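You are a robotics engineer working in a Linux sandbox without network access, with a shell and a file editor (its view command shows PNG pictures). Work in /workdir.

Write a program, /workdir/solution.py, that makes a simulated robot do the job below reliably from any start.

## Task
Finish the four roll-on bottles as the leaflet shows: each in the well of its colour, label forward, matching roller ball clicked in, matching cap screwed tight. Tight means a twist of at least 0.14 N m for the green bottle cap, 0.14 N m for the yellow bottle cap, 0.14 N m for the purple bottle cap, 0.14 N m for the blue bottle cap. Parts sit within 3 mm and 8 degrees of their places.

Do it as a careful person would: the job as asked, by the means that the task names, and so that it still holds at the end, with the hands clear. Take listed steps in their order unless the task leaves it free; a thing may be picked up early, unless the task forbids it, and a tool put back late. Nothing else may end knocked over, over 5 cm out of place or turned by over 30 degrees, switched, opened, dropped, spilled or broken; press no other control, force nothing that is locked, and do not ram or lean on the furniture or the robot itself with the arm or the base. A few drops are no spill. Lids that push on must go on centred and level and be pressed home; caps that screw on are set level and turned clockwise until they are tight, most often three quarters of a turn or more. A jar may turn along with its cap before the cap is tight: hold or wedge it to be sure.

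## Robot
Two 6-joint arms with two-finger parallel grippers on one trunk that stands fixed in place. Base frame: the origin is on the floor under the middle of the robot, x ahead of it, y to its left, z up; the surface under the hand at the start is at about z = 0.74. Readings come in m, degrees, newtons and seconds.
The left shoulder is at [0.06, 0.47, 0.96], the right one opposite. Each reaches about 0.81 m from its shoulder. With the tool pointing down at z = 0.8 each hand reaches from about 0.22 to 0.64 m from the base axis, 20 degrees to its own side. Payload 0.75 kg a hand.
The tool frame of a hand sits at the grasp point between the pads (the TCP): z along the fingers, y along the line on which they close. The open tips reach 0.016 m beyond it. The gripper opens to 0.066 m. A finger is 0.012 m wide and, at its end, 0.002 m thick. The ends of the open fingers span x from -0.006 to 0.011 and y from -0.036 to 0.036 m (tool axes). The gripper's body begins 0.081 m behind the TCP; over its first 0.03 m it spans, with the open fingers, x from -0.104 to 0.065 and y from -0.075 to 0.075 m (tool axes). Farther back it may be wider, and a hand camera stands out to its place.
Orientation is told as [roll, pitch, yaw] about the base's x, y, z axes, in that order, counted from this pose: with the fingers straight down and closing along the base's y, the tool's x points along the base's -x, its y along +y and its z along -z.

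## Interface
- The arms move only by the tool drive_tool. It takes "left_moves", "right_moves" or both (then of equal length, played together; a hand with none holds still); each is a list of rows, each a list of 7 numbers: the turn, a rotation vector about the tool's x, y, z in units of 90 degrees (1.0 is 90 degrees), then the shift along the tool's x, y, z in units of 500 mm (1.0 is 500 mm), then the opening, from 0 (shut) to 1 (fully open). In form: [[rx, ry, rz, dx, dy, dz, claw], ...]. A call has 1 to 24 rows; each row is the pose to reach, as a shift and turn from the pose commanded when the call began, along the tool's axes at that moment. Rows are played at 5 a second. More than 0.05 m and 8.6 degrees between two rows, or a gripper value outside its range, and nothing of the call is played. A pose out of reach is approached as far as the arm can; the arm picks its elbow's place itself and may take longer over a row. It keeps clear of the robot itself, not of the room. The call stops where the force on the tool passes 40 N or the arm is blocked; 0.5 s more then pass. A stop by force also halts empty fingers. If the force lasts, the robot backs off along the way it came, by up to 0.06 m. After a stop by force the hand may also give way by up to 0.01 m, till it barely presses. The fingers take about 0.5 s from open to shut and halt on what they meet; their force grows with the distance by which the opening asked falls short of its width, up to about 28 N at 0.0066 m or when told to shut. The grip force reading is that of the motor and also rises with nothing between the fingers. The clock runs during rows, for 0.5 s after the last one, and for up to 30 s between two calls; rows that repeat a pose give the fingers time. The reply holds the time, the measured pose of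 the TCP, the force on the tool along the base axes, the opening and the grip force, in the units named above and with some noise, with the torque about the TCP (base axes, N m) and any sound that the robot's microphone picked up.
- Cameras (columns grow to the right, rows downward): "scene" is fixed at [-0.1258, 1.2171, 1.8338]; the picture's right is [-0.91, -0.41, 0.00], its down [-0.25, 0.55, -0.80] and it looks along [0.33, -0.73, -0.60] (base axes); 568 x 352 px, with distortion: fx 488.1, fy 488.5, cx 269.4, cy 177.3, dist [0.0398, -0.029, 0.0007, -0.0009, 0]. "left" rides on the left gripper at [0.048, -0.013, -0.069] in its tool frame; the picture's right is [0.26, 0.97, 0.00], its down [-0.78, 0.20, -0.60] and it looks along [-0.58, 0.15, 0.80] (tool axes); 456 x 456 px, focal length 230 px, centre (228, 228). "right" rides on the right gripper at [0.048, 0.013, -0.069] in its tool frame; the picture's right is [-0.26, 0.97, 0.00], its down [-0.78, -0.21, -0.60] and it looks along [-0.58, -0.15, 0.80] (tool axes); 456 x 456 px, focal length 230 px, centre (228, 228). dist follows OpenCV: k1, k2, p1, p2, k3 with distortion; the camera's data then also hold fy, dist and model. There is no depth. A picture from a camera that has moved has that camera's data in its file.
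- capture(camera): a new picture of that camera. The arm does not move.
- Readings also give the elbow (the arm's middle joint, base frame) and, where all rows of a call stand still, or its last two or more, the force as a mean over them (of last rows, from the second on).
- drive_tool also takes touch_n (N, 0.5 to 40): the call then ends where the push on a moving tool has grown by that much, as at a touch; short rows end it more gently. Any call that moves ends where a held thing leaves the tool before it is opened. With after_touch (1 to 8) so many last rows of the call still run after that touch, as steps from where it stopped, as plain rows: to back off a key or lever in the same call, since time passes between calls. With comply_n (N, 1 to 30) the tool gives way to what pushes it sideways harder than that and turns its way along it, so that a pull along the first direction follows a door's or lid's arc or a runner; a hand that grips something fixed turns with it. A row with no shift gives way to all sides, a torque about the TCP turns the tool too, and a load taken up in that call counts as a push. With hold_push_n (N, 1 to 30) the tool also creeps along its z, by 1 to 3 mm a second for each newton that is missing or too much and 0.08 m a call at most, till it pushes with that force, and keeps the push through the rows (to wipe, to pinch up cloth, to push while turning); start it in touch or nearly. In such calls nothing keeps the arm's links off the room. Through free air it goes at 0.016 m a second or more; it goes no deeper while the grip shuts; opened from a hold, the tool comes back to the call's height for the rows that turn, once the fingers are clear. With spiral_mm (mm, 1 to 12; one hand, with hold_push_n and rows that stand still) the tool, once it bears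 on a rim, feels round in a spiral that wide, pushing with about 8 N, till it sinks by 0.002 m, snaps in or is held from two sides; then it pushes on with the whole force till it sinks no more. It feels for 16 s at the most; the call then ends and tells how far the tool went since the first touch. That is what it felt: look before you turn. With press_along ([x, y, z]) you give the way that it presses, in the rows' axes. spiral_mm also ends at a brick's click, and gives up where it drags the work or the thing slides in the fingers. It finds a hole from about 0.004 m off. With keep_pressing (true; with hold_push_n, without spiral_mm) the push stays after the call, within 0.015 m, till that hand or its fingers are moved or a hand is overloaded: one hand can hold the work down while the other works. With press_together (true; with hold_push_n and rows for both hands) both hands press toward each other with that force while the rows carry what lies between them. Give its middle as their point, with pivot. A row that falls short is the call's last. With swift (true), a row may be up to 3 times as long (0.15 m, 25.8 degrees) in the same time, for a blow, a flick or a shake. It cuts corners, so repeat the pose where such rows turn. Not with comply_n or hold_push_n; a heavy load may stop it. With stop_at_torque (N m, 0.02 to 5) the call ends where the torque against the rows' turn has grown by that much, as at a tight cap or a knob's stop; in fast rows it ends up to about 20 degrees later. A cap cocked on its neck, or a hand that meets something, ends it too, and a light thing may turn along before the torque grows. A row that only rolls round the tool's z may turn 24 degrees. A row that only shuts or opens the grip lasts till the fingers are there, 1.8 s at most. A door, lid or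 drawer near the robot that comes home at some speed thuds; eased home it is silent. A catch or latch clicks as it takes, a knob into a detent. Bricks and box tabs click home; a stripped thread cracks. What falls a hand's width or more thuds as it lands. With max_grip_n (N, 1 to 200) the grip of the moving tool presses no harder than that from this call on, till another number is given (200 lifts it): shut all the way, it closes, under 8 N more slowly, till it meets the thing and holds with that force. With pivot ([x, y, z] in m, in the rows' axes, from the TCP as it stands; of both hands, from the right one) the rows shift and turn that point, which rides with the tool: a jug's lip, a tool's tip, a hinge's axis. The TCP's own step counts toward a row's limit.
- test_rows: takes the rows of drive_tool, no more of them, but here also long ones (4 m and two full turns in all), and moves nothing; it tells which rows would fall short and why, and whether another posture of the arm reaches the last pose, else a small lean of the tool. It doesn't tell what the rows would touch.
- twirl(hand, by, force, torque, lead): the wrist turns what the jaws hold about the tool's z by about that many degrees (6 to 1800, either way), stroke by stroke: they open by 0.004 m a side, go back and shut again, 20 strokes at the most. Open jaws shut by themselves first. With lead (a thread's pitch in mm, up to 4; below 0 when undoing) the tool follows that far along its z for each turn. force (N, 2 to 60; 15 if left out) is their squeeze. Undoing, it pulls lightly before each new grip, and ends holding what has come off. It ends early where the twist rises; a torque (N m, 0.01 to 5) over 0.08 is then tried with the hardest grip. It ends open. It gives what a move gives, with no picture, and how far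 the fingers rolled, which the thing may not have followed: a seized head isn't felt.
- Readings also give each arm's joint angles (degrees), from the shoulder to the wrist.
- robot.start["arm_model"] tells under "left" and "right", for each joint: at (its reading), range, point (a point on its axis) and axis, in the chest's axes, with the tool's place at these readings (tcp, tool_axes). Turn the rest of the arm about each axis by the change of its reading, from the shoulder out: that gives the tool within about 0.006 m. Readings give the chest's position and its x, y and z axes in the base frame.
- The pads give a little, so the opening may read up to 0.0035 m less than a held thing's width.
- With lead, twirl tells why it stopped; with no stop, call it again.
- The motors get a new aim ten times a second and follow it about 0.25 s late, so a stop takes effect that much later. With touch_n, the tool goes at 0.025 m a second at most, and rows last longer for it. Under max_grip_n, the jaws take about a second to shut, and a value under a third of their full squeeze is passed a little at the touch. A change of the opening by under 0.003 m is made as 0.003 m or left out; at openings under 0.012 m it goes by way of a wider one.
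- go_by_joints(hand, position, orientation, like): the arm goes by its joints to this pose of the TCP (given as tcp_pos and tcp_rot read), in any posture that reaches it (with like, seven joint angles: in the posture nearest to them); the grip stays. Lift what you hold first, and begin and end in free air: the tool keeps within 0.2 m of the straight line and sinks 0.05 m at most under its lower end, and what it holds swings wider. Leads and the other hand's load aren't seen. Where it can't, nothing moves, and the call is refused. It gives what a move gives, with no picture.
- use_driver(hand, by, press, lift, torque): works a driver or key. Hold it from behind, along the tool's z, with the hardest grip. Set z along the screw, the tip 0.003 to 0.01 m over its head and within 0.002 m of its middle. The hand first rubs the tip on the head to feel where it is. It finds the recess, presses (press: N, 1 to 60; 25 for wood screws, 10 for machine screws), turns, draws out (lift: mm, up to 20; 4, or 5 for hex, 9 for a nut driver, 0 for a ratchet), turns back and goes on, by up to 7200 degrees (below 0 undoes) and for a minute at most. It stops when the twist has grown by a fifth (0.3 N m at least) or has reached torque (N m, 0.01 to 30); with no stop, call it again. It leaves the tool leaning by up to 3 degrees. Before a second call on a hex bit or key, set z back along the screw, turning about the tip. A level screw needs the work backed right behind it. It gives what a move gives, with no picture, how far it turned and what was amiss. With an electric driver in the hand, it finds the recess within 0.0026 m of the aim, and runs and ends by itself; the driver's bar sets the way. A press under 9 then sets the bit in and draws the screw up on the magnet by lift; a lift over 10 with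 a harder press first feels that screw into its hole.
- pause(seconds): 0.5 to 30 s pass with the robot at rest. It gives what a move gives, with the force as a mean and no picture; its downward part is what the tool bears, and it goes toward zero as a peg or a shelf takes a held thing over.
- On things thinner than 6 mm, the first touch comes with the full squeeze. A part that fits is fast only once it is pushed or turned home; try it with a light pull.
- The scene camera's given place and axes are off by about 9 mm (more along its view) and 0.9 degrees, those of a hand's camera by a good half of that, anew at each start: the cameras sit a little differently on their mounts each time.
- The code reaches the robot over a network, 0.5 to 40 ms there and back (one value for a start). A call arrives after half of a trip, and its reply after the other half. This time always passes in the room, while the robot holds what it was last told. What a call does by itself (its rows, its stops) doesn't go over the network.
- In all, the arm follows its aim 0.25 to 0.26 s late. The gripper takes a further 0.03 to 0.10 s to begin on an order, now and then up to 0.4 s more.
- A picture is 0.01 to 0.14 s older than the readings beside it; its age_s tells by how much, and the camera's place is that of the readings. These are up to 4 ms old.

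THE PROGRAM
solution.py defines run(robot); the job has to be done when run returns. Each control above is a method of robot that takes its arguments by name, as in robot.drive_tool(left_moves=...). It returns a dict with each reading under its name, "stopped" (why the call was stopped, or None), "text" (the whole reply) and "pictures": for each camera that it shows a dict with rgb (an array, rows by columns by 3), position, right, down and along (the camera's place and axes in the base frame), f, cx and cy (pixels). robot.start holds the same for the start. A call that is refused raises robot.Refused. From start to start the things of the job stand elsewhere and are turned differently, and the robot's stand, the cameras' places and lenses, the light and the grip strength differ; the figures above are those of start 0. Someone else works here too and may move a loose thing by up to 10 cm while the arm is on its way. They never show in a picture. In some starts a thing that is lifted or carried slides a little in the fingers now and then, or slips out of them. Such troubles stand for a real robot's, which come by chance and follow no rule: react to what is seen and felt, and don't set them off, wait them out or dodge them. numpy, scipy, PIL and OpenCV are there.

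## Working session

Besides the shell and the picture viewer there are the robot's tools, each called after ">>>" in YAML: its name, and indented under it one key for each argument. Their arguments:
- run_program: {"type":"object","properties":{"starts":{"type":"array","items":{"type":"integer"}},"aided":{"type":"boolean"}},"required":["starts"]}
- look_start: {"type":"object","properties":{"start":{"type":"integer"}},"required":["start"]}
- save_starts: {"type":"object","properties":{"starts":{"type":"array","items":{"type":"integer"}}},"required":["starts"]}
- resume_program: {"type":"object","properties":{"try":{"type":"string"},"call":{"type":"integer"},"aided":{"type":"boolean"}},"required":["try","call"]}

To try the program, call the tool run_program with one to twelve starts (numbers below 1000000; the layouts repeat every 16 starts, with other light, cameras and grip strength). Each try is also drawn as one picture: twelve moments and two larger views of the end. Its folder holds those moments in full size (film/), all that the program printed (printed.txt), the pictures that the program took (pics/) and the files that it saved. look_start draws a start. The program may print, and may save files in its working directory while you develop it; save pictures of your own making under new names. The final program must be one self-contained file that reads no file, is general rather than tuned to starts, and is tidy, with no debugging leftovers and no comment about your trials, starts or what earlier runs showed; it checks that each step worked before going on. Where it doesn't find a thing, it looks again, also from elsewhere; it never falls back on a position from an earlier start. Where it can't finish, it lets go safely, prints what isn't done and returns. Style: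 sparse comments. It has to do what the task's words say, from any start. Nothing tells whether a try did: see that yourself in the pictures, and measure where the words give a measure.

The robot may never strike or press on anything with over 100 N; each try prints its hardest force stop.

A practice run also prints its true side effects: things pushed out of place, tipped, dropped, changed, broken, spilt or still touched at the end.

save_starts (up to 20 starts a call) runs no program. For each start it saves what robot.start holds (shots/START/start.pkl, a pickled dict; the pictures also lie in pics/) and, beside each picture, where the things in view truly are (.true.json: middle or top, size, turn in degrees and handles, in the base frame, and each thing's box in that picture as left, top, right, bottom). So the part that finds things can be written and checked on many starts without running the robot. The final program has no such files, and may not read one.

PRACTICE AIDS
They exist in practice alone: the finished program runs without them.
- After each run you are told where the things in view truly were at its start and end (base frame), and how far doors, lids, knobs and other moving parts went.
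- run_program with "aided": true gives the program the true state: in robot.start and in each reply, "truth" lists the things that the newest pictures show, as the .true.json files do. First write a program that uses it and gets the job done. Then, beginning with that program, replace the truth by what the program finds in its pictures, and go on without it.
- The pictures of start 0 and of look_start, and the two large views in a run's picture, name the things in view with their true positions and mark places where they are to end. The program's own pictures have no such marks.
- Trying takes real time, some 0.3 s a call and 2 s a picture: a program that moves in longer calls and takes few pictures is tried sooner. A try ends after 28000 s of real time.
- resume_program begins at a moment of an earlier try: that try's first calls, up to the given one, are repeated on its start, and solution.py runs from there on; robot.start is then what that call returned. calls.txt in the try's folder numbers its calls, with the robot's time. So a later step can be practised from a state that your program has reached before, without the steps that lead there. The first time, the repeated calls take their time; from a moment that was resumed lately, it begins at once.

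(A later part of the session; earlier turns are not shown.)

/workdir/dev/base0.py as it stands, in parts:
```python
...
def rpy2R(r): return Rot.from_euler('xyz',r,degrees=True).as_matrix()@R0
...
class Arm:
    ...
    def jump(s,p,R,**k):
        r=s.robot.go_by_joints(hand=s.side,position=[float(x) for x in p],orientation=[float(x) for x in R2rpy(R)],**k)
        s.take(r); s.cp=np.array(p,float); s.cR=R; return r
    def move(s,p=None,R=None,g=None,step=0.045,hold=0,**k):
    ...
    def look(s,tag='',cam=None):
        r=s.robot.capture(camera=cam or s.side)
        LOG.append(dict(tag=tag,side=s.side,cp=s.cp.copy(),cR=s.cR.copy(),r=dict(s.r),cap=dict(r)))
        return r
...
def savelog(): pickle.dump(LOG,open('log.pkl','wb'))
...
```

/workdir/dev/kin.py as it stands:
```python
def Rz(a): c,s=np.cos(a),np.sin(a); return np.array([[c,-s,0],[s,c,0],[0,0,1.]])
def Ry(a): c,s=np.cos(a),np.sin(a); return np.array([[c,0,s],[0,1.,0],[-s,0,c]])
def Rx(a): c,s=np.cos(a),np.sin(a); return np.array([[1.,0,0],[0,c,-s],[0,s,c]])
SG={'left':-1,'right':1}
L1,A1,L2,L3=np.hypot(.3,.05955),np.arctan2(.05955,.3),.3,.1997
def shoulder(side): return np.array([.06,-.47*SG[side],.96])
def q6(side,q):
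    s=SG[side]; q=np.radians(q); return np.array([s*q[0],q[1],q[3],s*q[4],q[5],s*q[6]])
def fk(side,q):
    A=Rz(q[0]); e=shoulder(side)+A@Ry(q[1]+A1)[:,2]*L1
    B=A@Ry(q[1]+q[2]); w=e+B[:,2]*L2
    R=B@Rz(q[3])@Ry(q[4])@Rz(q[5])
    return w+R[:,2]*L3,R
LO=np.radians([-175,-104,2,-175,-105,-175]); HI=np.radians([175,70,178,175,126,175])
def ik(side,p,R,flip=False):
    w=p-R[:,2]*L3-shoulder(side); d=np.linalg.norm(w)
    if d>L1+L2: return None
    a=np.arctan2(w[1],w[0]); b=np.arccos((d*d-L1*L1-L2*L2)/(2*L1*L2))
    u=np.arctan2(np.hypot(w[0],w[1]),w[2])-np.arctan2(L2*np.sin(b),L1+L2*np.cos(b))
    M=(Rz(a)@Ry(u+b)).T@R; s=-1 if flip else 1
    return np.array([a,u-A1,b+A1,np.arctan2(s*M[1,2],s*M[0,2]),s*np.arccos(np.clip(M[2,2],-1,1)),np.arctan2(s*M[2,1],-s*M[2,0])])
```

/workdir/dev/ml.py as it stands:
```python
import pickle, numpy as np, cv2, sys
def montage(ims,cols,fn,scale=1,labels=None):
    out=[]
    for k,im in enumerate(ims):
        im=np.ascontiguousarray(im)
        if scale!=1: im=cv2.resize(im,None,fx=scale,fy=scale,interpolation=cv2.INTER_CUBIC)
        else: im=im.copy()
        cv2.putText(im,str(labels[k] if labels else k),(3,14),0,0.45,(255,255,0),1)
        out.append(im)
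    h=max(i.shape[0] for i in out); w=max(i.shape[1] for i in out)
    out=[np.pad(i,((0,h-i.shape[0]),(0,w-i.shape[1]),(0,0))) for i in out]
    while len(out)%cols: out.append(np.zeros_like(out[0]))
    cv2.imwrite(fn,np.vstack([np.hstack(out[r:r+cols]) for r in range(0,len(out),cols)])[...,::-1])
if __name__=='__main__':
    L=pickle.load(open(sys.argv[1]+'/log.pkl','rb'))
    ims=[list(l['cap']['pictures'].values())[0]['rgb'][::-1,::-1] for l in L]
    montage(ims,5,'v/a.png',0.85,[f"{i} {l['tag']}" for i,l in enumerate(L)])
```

View /workdir/v/a.png

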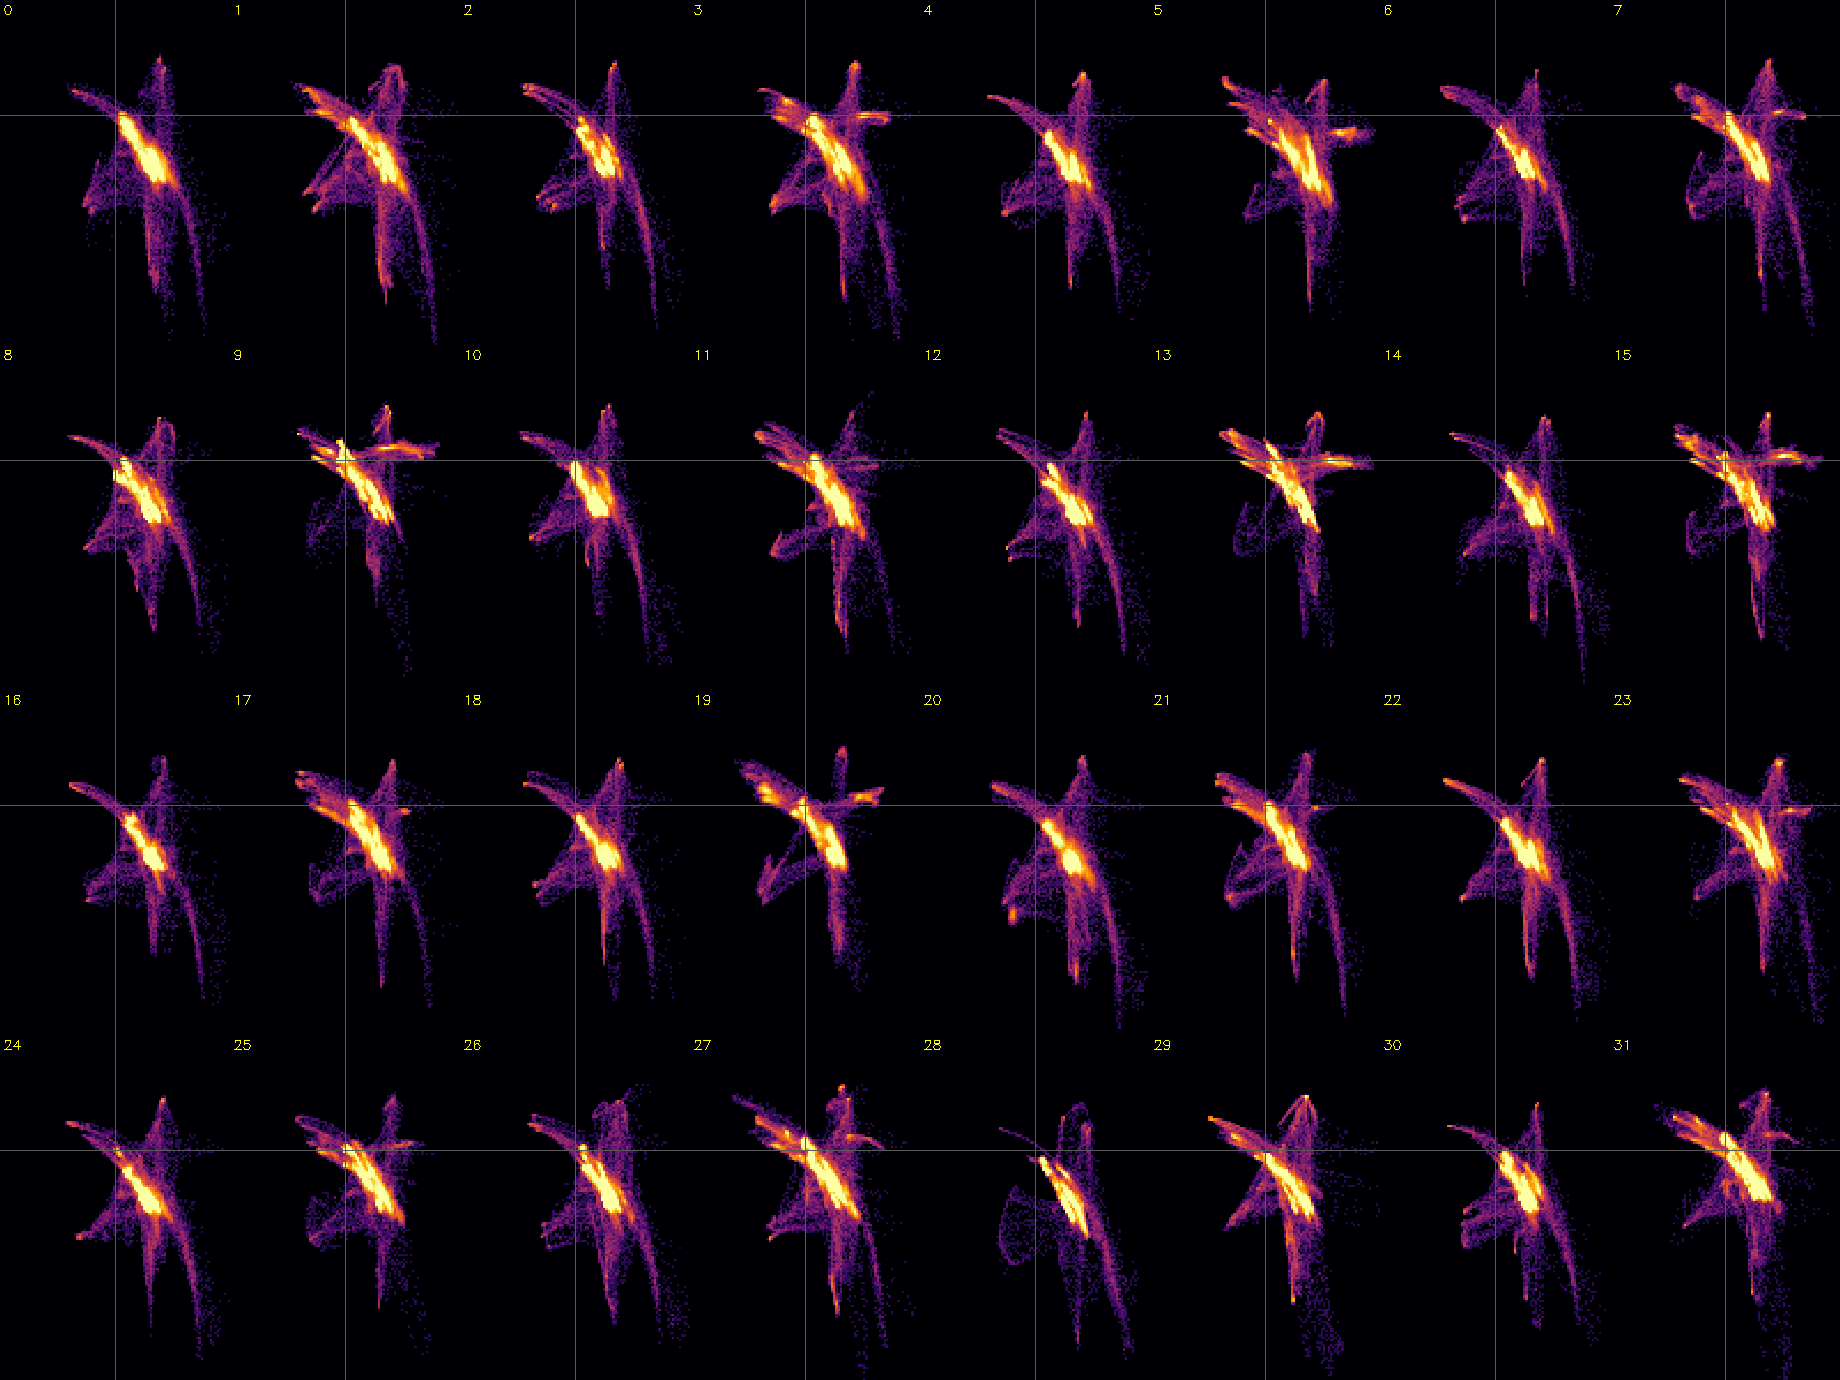

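```bash
cd /workdir; cat > dev/e3.py <<'E'
def run(robot):
    A={s:Arm(robot,s) for s in SG}
    for s in SG:
        a=A[s]; a.jump([.33,-.3*SG[s],.95],rpy2R([0,0,0]))
        for g in (1,.8,.6,.45,.3,.15,0,.3,.6,1):
            a.move(g=g,hold=2); a.look('g%.2f'%g); print(s,g,a.r[s+'_gripper_width'],a.r[s+'_grasp_force'])
    for s,o in (('left','right'),('right','left')):
        a=A[s]; b=A[o]; k=-SG[s]
        a.jump([.36,.02*k,.95],rpy2R([0,0,0]))
        b.move([.33,-.2*k,1.0],rpy2R([0,0,90*k])@Ry(np.radians(-50))); b.look('other')
        a.move(g=0.3); a.move(R=rpy2R([0,0,-90*k])); b.look('other'); a.move(R=rpy2R([0,0,0]),g=1)
        b.move([.33,-.3*k,.95],rpy2R([0,0,0])); a.move([.33,.3*k,.95])
    savelog()
E
cat dev/base0.py dev/kin.py dev/e3.py > solution.py
```

```text
(no output)
```

>>> run_program:
  starts: [17,20]

```text
start 17: the program ran to its end; ended at 65 s after 60 calls; force stops 0; side effects: none; picture: runs/006_start17/film.png
truly, at the start (base frame, m): bottle rack middle [0.455, -0.058, 0.756], turned -90.0 degrees; green roll-on bottle middle [0.34, -0.043, 0.777], turned -12.0 degrees; yellow roll-on bottle middle [0.675, 0.22, 0.777], turned -41.0 degrees; purple roll-on bottle middle [0.439, 0.229, 0.777], turned 44.0 degrees; blue roll-on bottle middle [0.333, 0.198, 0.777], turned 49.0 degrees; green roller ball insert middle [0.394, 0.175, 0.748], turned 129.0 degrees; green bottle cap middle [0.352, -0.246, 0.752], turned -87.0 degrees; yellow roller ball insert middle [0.545, 0.189, 0.749], turned -134.0 degrees; yellow bottle cap middle [0.545, -0.249, 0.752], turned -145.0 degrees; purple roller ball insert middle [0.457, -0.228, 0.749], turned 107.0 degrees; purple bottle cap middle [0.298, -0.302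, 0.752], turned 123.0 degrees; blue roller ball insert middle [0.529, 0.103, 0.748], turned 83.0 degrees; blue bottle cap middle [0.316, 0.04, 0.752], turned 19.0 degrees; brass collar middle [0.435, -0.385, 0.747], turned -90.0 degrees; warmer chimney middle [0.34, -0.42, 0.767], turned -90.0 degrees; roller holder middle [0.575, -0.04, 0.746], turned -90.0 degrees
truly, at the end (base frame, m): bottle rack middle [0.455, -0.058, 0.756], turned -90.0 degrees; green roll-on bottle middle [0.34, -0.043, 0.777], turned -12.0 degrees; yellow roll-on bottle middle [0.675, 0.22, 0.777], turned -41.0 degrees; purple roll-on bottle middle [0.439, 0.229, 0.777], turned 44.0 degrees; blue roll-on bottle middle [0.333, 0.198, 0.777], turned 49.0 degrees; green roller ball insert middle [0.394, 0.175, 0.748], turned 129.0 degrees; green bottle cap middle [0.352, -0.246, 0.752], turned -87.0 degrees; yellow bottle cap middle [0.545, -0.249, 0.752], turned -145.0 degrees; purple roller ball insert middle [0.457, -0.228, 0.749], turned 107.0 degrees; purple bottle cap middle [0.298, -0.302, 0.752], turned 123.0 degrees; blue roller ball insert middle [0.529, 0.103, 0.748], turned 83.0 degrees; blue bottle cap middle [0.316, 0.04, 0.752], turned 19.0 degrees; warmer chimney middle [0.34, -0.42, 0.767], turned -90.0 degrees; brass collar middle [0.435, -0.385, 0.747], turned -90.0 degrees; tea light middle [0.33, -0.51, 0.748], turned -90.0 degrees; warmer base middle [0.45, -0.49, 0.747], turned -90.0 degrees
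left 1 0.066 0.2
left 0.8 0.053 0.1
left 0.6 0.04 0.1
left 0.45 0.03 0.1
left 0.3 0.02 0.0
left 0.15 0.01 0.0
left 0 0.0 25.7
left 0.3 0.02 0.0
left 0.6 0.04 0.1
left 1 0.066 0.1
right 1 0.066 0.0
right 0.8 0.053 0.1
right 0.6 0.04 0.0
right 0.45 0.03 0.1
right 0.3 0.02 0.0
right 0.15 0.01 0.0
right 0 0.0 25.4
right 0.3 0.02 0.0
right 0.6 0.04 0.0
right 1 0.066 0.1

start 20: the program ran to its end; ended at 64 s after 60 calls; force stops 0; side effects: none; picture: runs/006_start20/film.png
truly, at the start (base frame, m): bottle rack middle [0.441, 0.044, 0.756], turned -89.0 degrees; green roll-on bottle middle [0.543, 0.237, 0.777], turned -94.0 degrees; yellow roll-on bottle middle [0.524, 0.148, 0.777], turned 178.0 degrees; purple roll-on bottle middle [0.426, 0.211, 0.777], turned -79.0 degrees; blue roll-on bottle middle [0.442, 0.306, 0.777], turned -58.0 degrees; green roller ball insert middle [0.358, 0.253, 0.748], turned 155.0 degrees; green bottle cap middle [0.503, -0.119, 0.752], turned 161.0 degrees; yellow roller ball insert middle [0.492, -0.164, 0.749], turned 96.0 degrees; yellow bottle cap middle [0.309, 0.197, 0.752], turned -56.0 degrees; purple roller ball insert middle [0.446, -0.188, 0.749], turned -93.0 degrees; purple bottle cap middle [0.342, -0.155, 0.752], turned -100.0 degrees; blue roller ball insert middle [0.349, 0.044, 0.748], turned -103.0 degrees; blue bottle cap middle [0.582, -0.133, 0.752], turned -180.0 degrees; warmer chimney middle [0.34, -0.32, 0.767], turned -90.0 degrees; brass collar middle [0.435, -0.285, 0.747], turned -90.0 degrees; tea light middle [0.33, -0.41, 0.748], turned -90.0 degrees
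truly, at the end (base frame, m): bottle rack middle [0.441, 0.044, 0.756], turned -89.0 degrees; green roll-on bottle middle [0.543, 0.237, 0.777], turned -94.0 degrees; yellow roll-on bottle middle [0.524, 0.148, 0.777], turned 178.0 degrees; purple roll-on bottle middle [0.426, 0.211, 0.777], turned -79.0 degrees; blue roll-on bottle middle [0.442, 0.306, 0.777], turned -58.0 degrees; green roller ball insert middle [0.358, 0.253, 0.748], turned 155.0 degrees; green bottle cap middle [0.503, -0.119, 0.752], turned 161.0 degrees; yellow roller ball insert middle [0.492, -0.164, 0.749], turned 96.0 degrees; yellow bottle cap middle [0.309, 0.197, 0.752], turned -56.0 degrees; purple roller ball insert middle [0.446, -0.188, 0.749], turned -93.0 degrees; purple bottle cap middle [0.342, -0.155, 0.752], turned -100.0 degrees; blue roller ball insert middle [0.349, 0.044, 0.748], turned -103.0 degrees; blue bottle cap middle [0.582, -0.133, 0.752], turned -180.0 degrees; warmer chimney middle [0.34, -0.32, 0.767], turned -90.0 degrees; brass collar middle [0.435, -0.285, 0.747], turned -90.0 degrees; tea light middle [0.33, -0.41, 0.748], turned -90.0 degrees
left 1 0.0661 0.0
left 0.8 0.0531 0.0
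left 0.6 0.04 0.0
left 0.45 0.0299 0.1
left 0.3 0.02 0.0
left 0.15 0.0099 0.1
left 0 0.0 22.2
left 0.3 0.02 0.0
left 0.6 0.04 0.1
left 1 0.0661 0.1
right 1 0.0661 0.1
right 0.8 0.0531 0.0
right 0.6 0.04 0.1
right 0.45 0.0299 0.1
right 0.3 0.02 0.1
right 0.15 0.0099 0.0
right 0 0.0 22.7
right 0.3 0.02 0.2
right 0.6 0.04 0.1
right 1 0.0661 0.0
```

```bash
cd /workdir; python3 - <<'E'
import sys,pickle,cv2,numpy as np
sys.path.insert(0,'/workdir/dev')
from ml import montage
L=pickle.load(open('/workdir/runs/006_start17/log.pkl','rb'))
ims=[(255*(l['cap']['pictures'][l['side']]['rgb']/255.)**.5).astype('u1') for l in L]
montage([ims[i] for i in(0,2,4,6,10,12,14,16,20,21,22,23)],4,'v/a.png',1.05)
E
```

```text
(no output)
```

View /workdir/v/a.png

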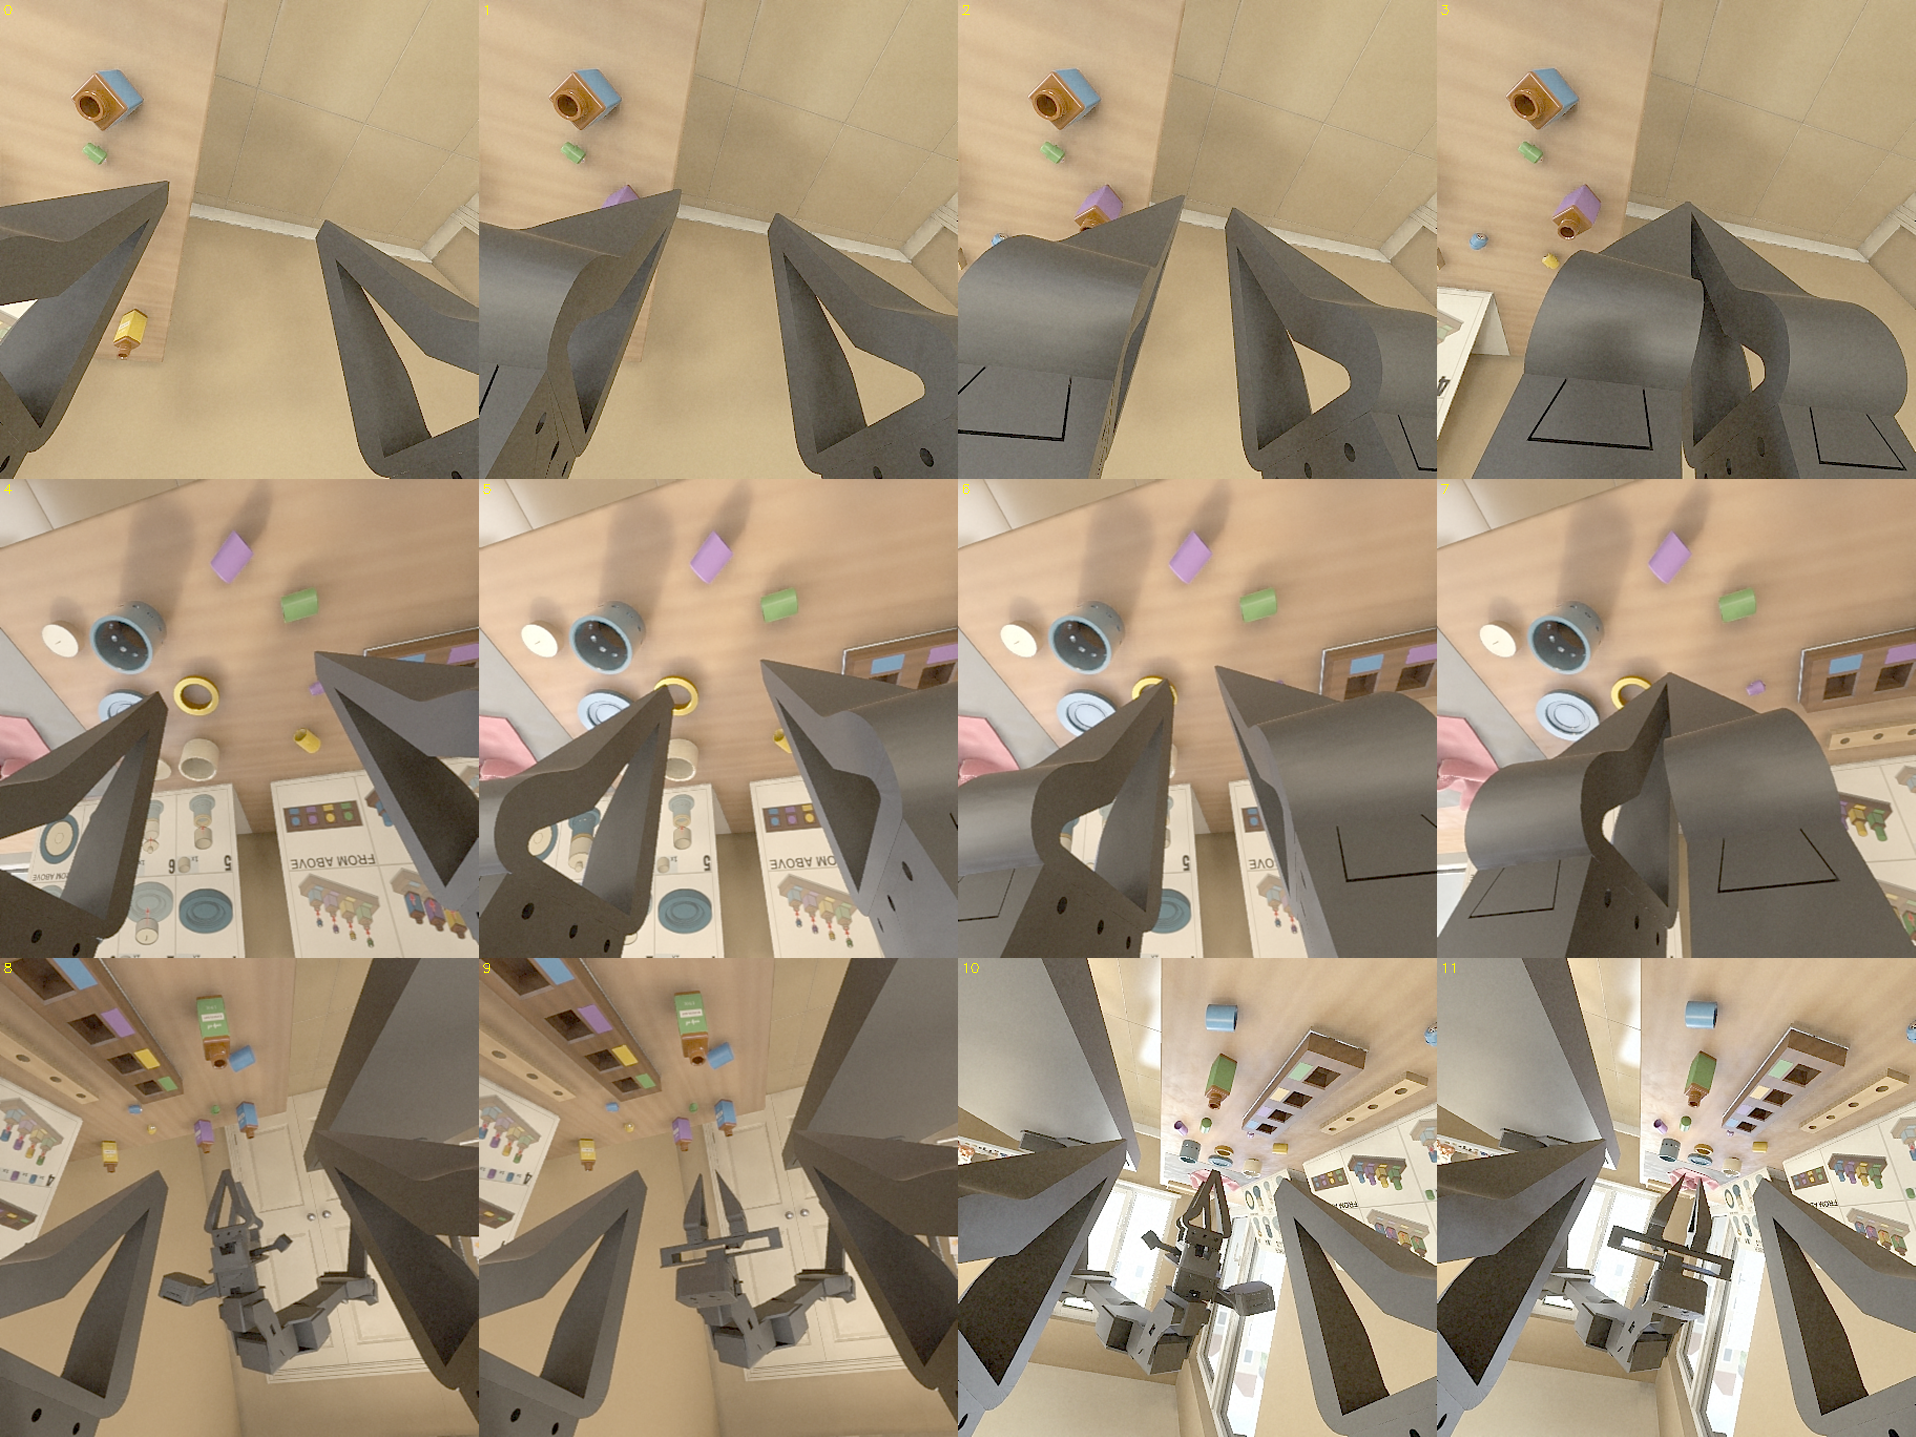

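```bash
cd /workdir; cat > dev/vis0.py <<'E'
COLOURS=('green','yellow','purple','blue')
WOOD=np.array([.38,-.48])
def ramp(x,a,b): return np.clip((x-a)/(b-a),0,1)
class View:
    def __init__(s,pic,R=None,p=None):
        s.rgb=np.asarray(pic['rgb'],np.float32); s.f=pic['f']; s.c=np.array([pic['cx'],pic['cy']])-.5
        s.R=np.column_stack([pic['right'],pic['down'],pic['along']]) if R is None else R
        s.R=Rot.from_matrix(s.R).as_matrix()
        s.p=np.array(pic['position'],float) if p is None else p
        im=cv2.GaussianBlur(s.rgb,(0,0),.7); lg=np.log(im+4)
        u,v=lg[...,0]-lg[...,1],lg[...,2]-lg[...,1]; s.val=im.max(2)
        ref=WOOD.copy()
        m=(abs(u-ref[0])<.15)&(abs(v-ref[1])<.25)&(s.val>60)
        if m.mean()>.05: ref=np.array([np.median(u[m]),np.median(v[m])])
        s.ref=ref; cast=np.clip(ref-WOOD,-.1,.1)*.7
        s.u,s.v=u-cast[0],v-cast[1]; s.maps={}
    def score(s,name):
        if name not in s.maps:
            u,v=s.u,s.v; lit=ramp(s.val,14,30)
            if name=='green': m=np.minimum(ramp(u,.16,-.10),ramp(v-u*.3,-.08,-.30))*lit
            elif name=='blue': m=np.minimum(ramp(u,-.0,-.18),ramp(v,-.25,-.05))*ramp(s.val,25,45)
            elif name=='purple': m=np.minimum(ramp(u,.04,.18),ramp(v-.6*np.maximum(u-.45,0),-.08,.2))*ramp(s.val,25,45)
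            elif name=='yellow': m=np.minimum(ramp(v+.9*(u-.33),-.62,-.92),np.minimum(ramp(u,.62,.48),ramp(u,.02,.14)))*ramp(s.val,35,60)
            elif name=='amber': m=np.minimum(ramp(v,-.7,-1.0),ramp(u,.46,.58))*lit
            elif name=='finger': m=np.minimum(ramp(s.val,125,85),np.minimum(ramp(v,-.45,-.25),ramp(abs(u),.35,.2)))
            s.maps[name]=m.astype(np.float32)
        return s.maps[name]
    def project(s,X):
        Y=(X-s.p)@s.R
        return Y[...,:2]/np.maximum(Y[...,2:],1e-3)*s.f+s.c
    def depth(s,X): return (X-s.p)@s.R[:,2]
    def ray(s,uv):
        d=np.concatenate([(np.asarray(uv)-s.c)/s.f,np.ones(np.shape(uv)[:-1]+(1,))],-1)@s.R.T
        return d/np.linalg.norm(d,axis=-1,keepdims=True)
    def at_height(s,uv,z):
        d=s.ray(uv); return s.p+d*((z-s.p[2])/d[...,2:])
def sample(img,uv):
    uv=uv.astype(np.float32)
    return cv2.remap(img,uv[...,0],uv[...,1],cv2.INTER_LINEAR,borderMode=cv2.BORDER_REPLICATE)
def hull(view,X):
    uv=view.project(X); k=cv2.convexHull(uv.astype(np.float32),returnPoints=False)[:,0]
    uv=uv[k]; e=np.roll(uv,-1,0)-uv; l=np.linalg.norm(e,axis=1)+1e-9
    return X[k],uv,np.column_stack([e[:,1],-e[:,0]])/l[:,None],l
def inside(h,uv,margin=0.):
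    return ((uv@h[2].T-(h[1]*h[2]).sum(1))<margin).all(1)
def outline(view,shapes,covers=(),step=2.,corner=1.2):
    """points and outward picture normals on the border of a union of convex shapes"""
    hs=[hull(view,X) for X in shapes if (view.depth(X)>.01).all()]
    cs=[hull(view,X) for X in covers if (view.depth(X)>.004).all()]
    P,N=[np.zeros((0,3))],[np.zeros((0,2))]
    for h in hs:
        X,uv,n,l=h; cum=np.r_[0,np.cumsum(l)]
        if len(X)<3 or cum[-1]<8 or cum[-1]>4000: continue
        t=np.arange(step/2,cum[-1],step); k=np.searchsorted(cum,t)-1; a=t-cum[k]
        sharp=(n*np.roll(n,1,0)).sum(1)<.8
        ok=~((sharp[k]&(a<corner))|(np.roll(sharp,-1)[k]&(l[k]-a<corner)))
        a=(a/l[k])[:,None]; Q=X[k]*(1-a)+np.roll(X,-1,0)[k]*a; q=view.project(Q)
        ok&=((q>3)&(q<np.array(view.rgb.shape[1::-1])-4)).all(1)
        for o in hs:
            if o is not h: ok&=~inside(o,q+n[k]*.6,.3)
        for o in cs: ok&=~inside(o,q,2.5)
        P.append(Q[ok]); N.append(n[k][ok])
    return np.vstack(P),np.vstack(N)
def find_edges(view,name,uv,n,reach):
    """offset along n at which the colour ends, and how clear that edge is"""
    m=int(reach*2); t=np.arange(-m-6,m+7)*.5
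    pts=uv[:,None]+t[None,:,None]*n[:,None]
    c=np.cumsum(sample(view.score(name),pts),1); i=np.arange(6,2*m+7)
    fall=((c[:,i-1]-c[:,i-5])-(c[:,i+4]-c[:,i]))/4
    k=np.argmax(fall*(1-.35*(t[i]/max(reach,1))**2),1); r=np.arange(len(uv))
    w=fall[r,k]; t0=t[i][k]
    f=np.arange(-12,13)*.25
    prof=sample(view.rgb,uv[:,None]+(t0[:,None]+f)[...,None]*n[:,None])
    d=prof[:,2:6].mean(1)-prof[:,-6:-2].mean(1); size=np.linalg.norm(d,axis=1)
    a=np.einsum('ntc,nc->nt',prof,d); g=np.maximum(a[:,:-2]-a[:,2:],0)[:,3:-3]**2
    off=(g*f[4:-4]).sum(1)/(g.sum(1)+1e-9)
    return t0+off,ramp(w,.2,.5)*ramp(size,6,25)
def ring(r,z,n=32):
    a=np.arange(n)*2*np.pi/n; return np.column_stack([r*np.cos(a),r*np.sin(a),np.full(n,z)])
def lathe(*profile): return np.vstack([ring(r,z) for r,z in profile])
def box(x,y,z): return np.array([[a,b,c] for a in x for b in y for c in z],float)
def draw(view,shapes,col=(255,0,0),im=None,k=3):
    if im is None: im=cv2.resize(view.rgb.astype('u1'),None,fx=k,fy=k,interpolation=cv2.INTER_CUBIC)
    for X in shapes:
        if (view.depth(X)>.004).all():
            cv2.polylines(im,[np.round(((hull(view,X)[1]+.5)*k-.5)*16).astype(np.int32)],True,col,1,cv2.LINE_AA,4)
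    return im
E
cat > dev/t4.py <<'E'
exec(open('dev/base0.py').read()); exec(open('dev/kin.py').read()); exec(open('dev/vis0.py').read())
import sys; sys.path.insert(0,'dev')
from ml import montage
ims=[]
for i,c in [(1,'right'),(2,'right'),(4,'right'),(14,'left'),(6,'left'),(9,'right'),(12,'left'),(13,'right')]:
    v=View(pickle.load(open(f'shots/{i}/start.pkl','rb'))['pictures'][c])
    o=np.zeros_like(v.rgb)
    for n,col in dict(green=(0,255,0),yellow=(255,255,0),purple=(255,0,255),blue=(0,128,255),amber=(255,60,0),finger=(90,90,90)).items(): o+=v.score(n)[...,None]*col
    ims+=[v.rgb.astype('u1'),np.clip(o,0,255).astype('u1')]; print(v.ref)
montage(ims,4,'v/a.png')
E
python3 dev/t4.py
```

```text
[ 0.33578062 -0.43011236]
[ 0.40127468 -0.5316591 ]
[ 0.2794943 -0.3982768]
[ 0.2917261 -0.4981575]
[ 0.32965612 -0.46736646]
[ 0.26959848 -0.4084363 ]
[ 0.28645658 -0.44963622]
[ 0.27618146 -0.34725308]
```

View /workdir/v/a.png

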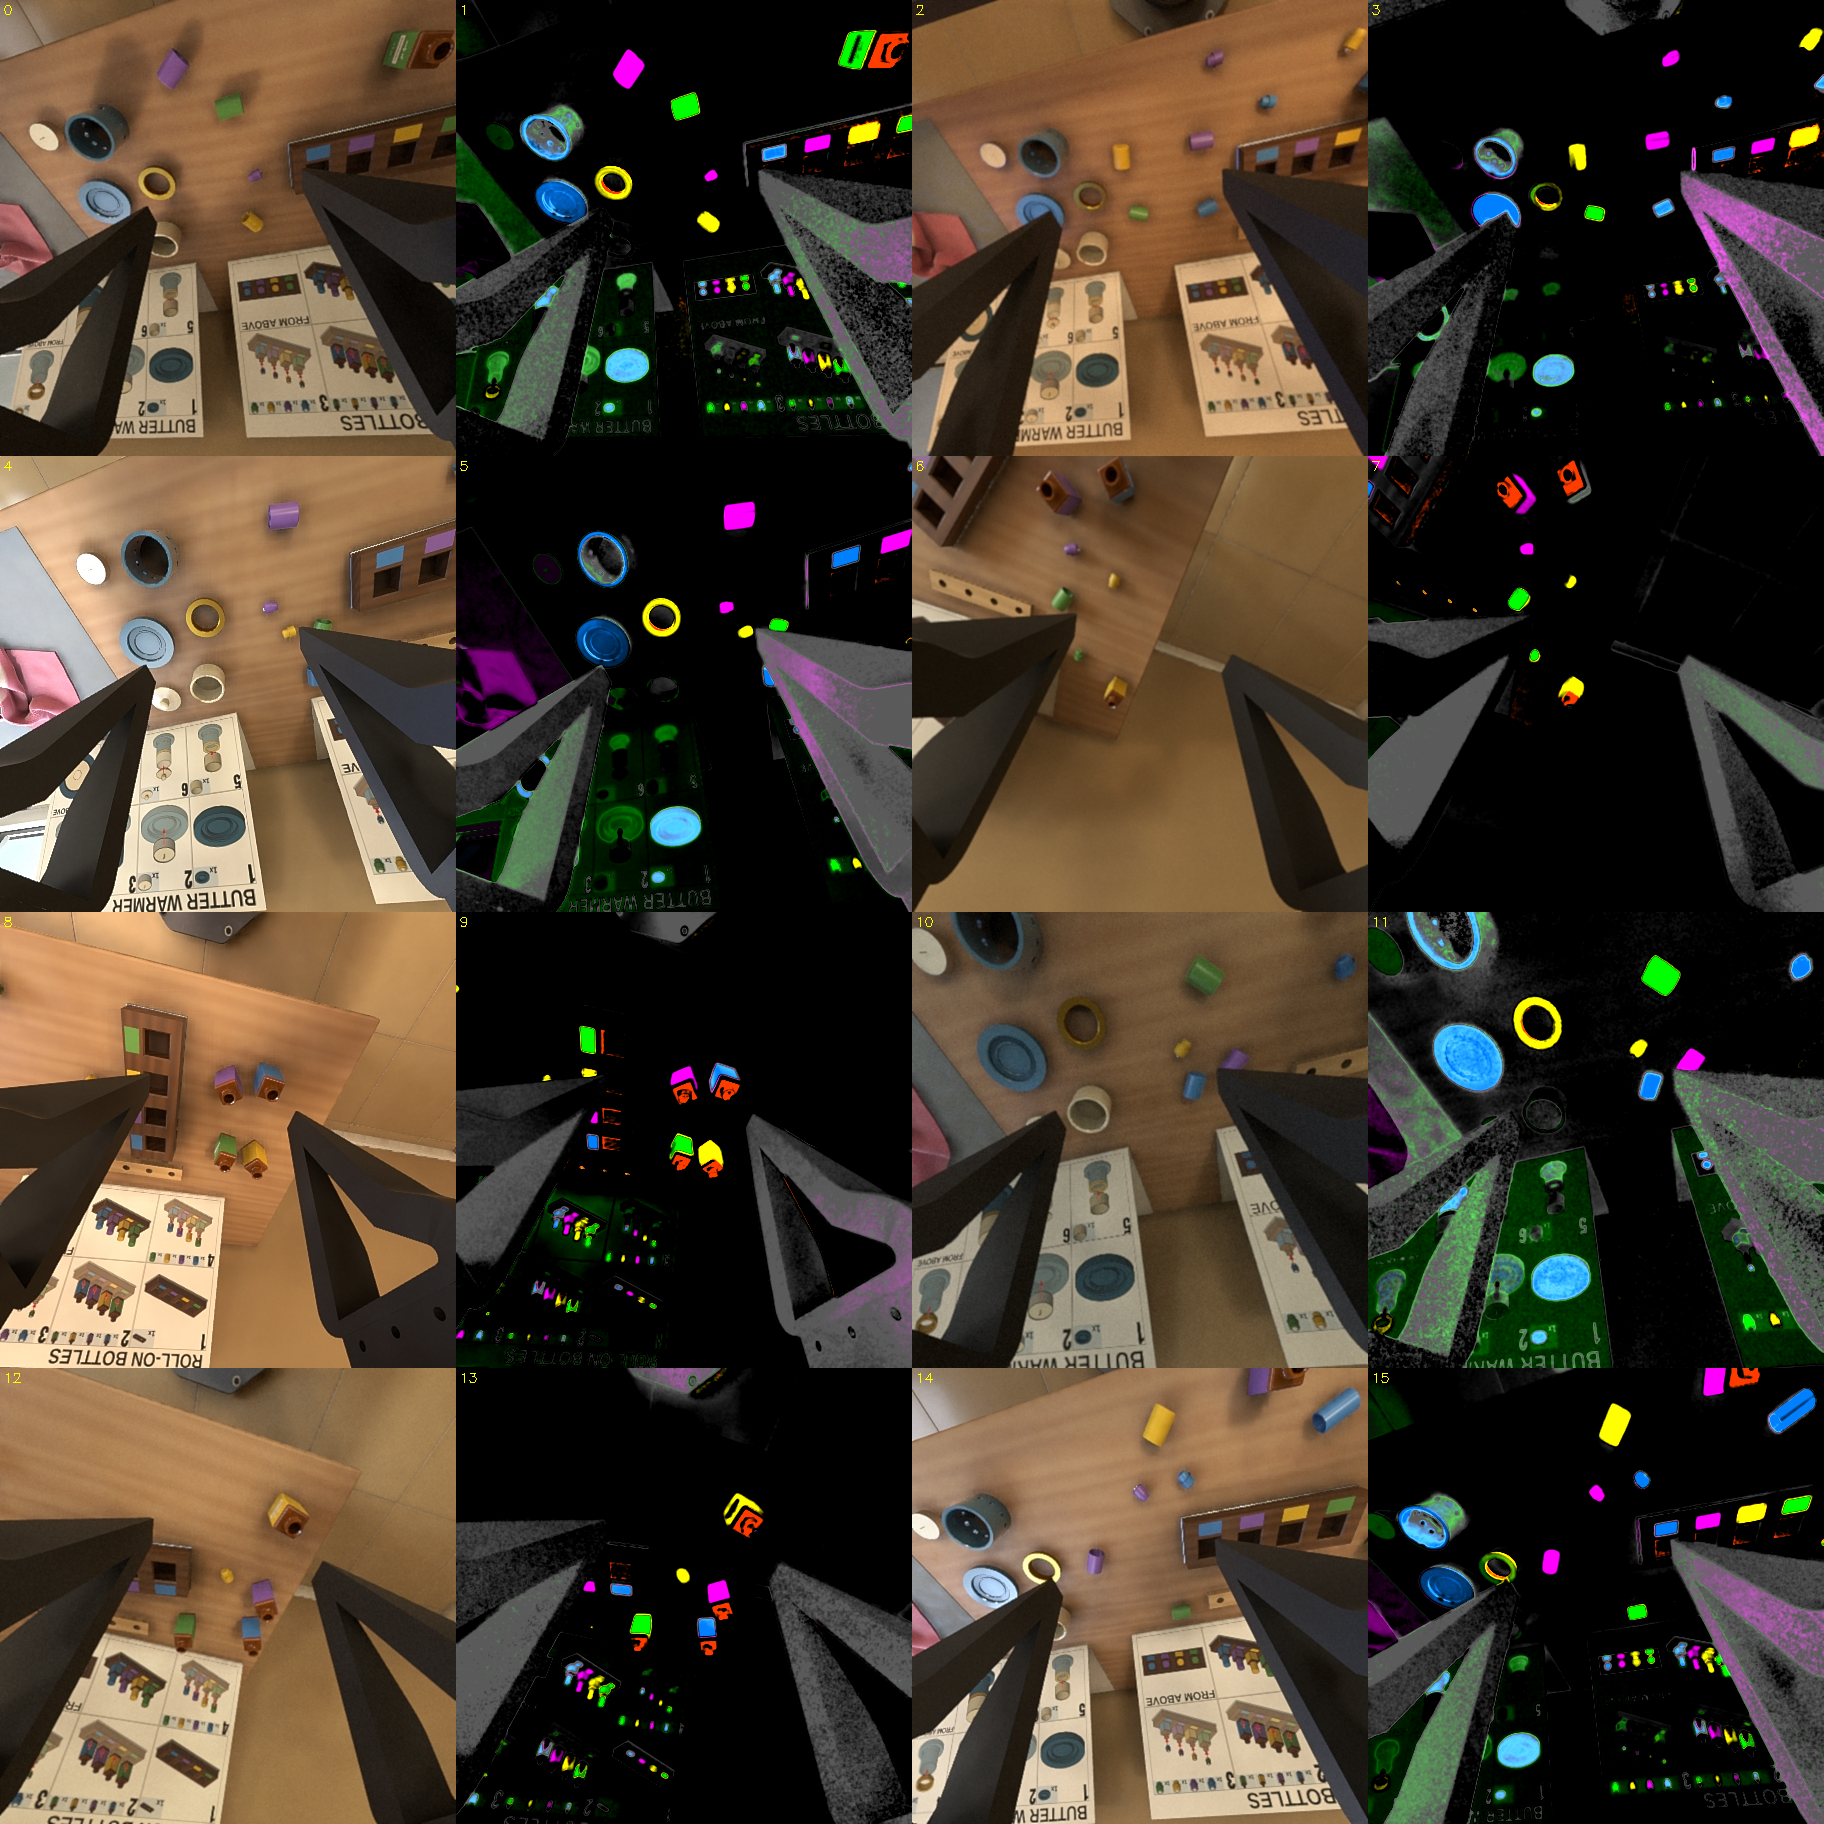

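```bash
cd /workdir; python3 - <<'E'
import sys,pickle,cv2,numpy as np
sys.path.insert(0,'/workdir/dev')
from ml import montage
L=pickle.load(open('/workdir/runs/006_start17/log.pkl','rb'))
ims=[(255*np.clip(l['cap']['pictures'][l['side']]['rgb']/200.,0,1)**.5).astype('u1')[156:] for l in L]
montage([ims[i] for i in(0,2,4,6)],2,'v/a.png',2)
E
```

```text
(no output)
```

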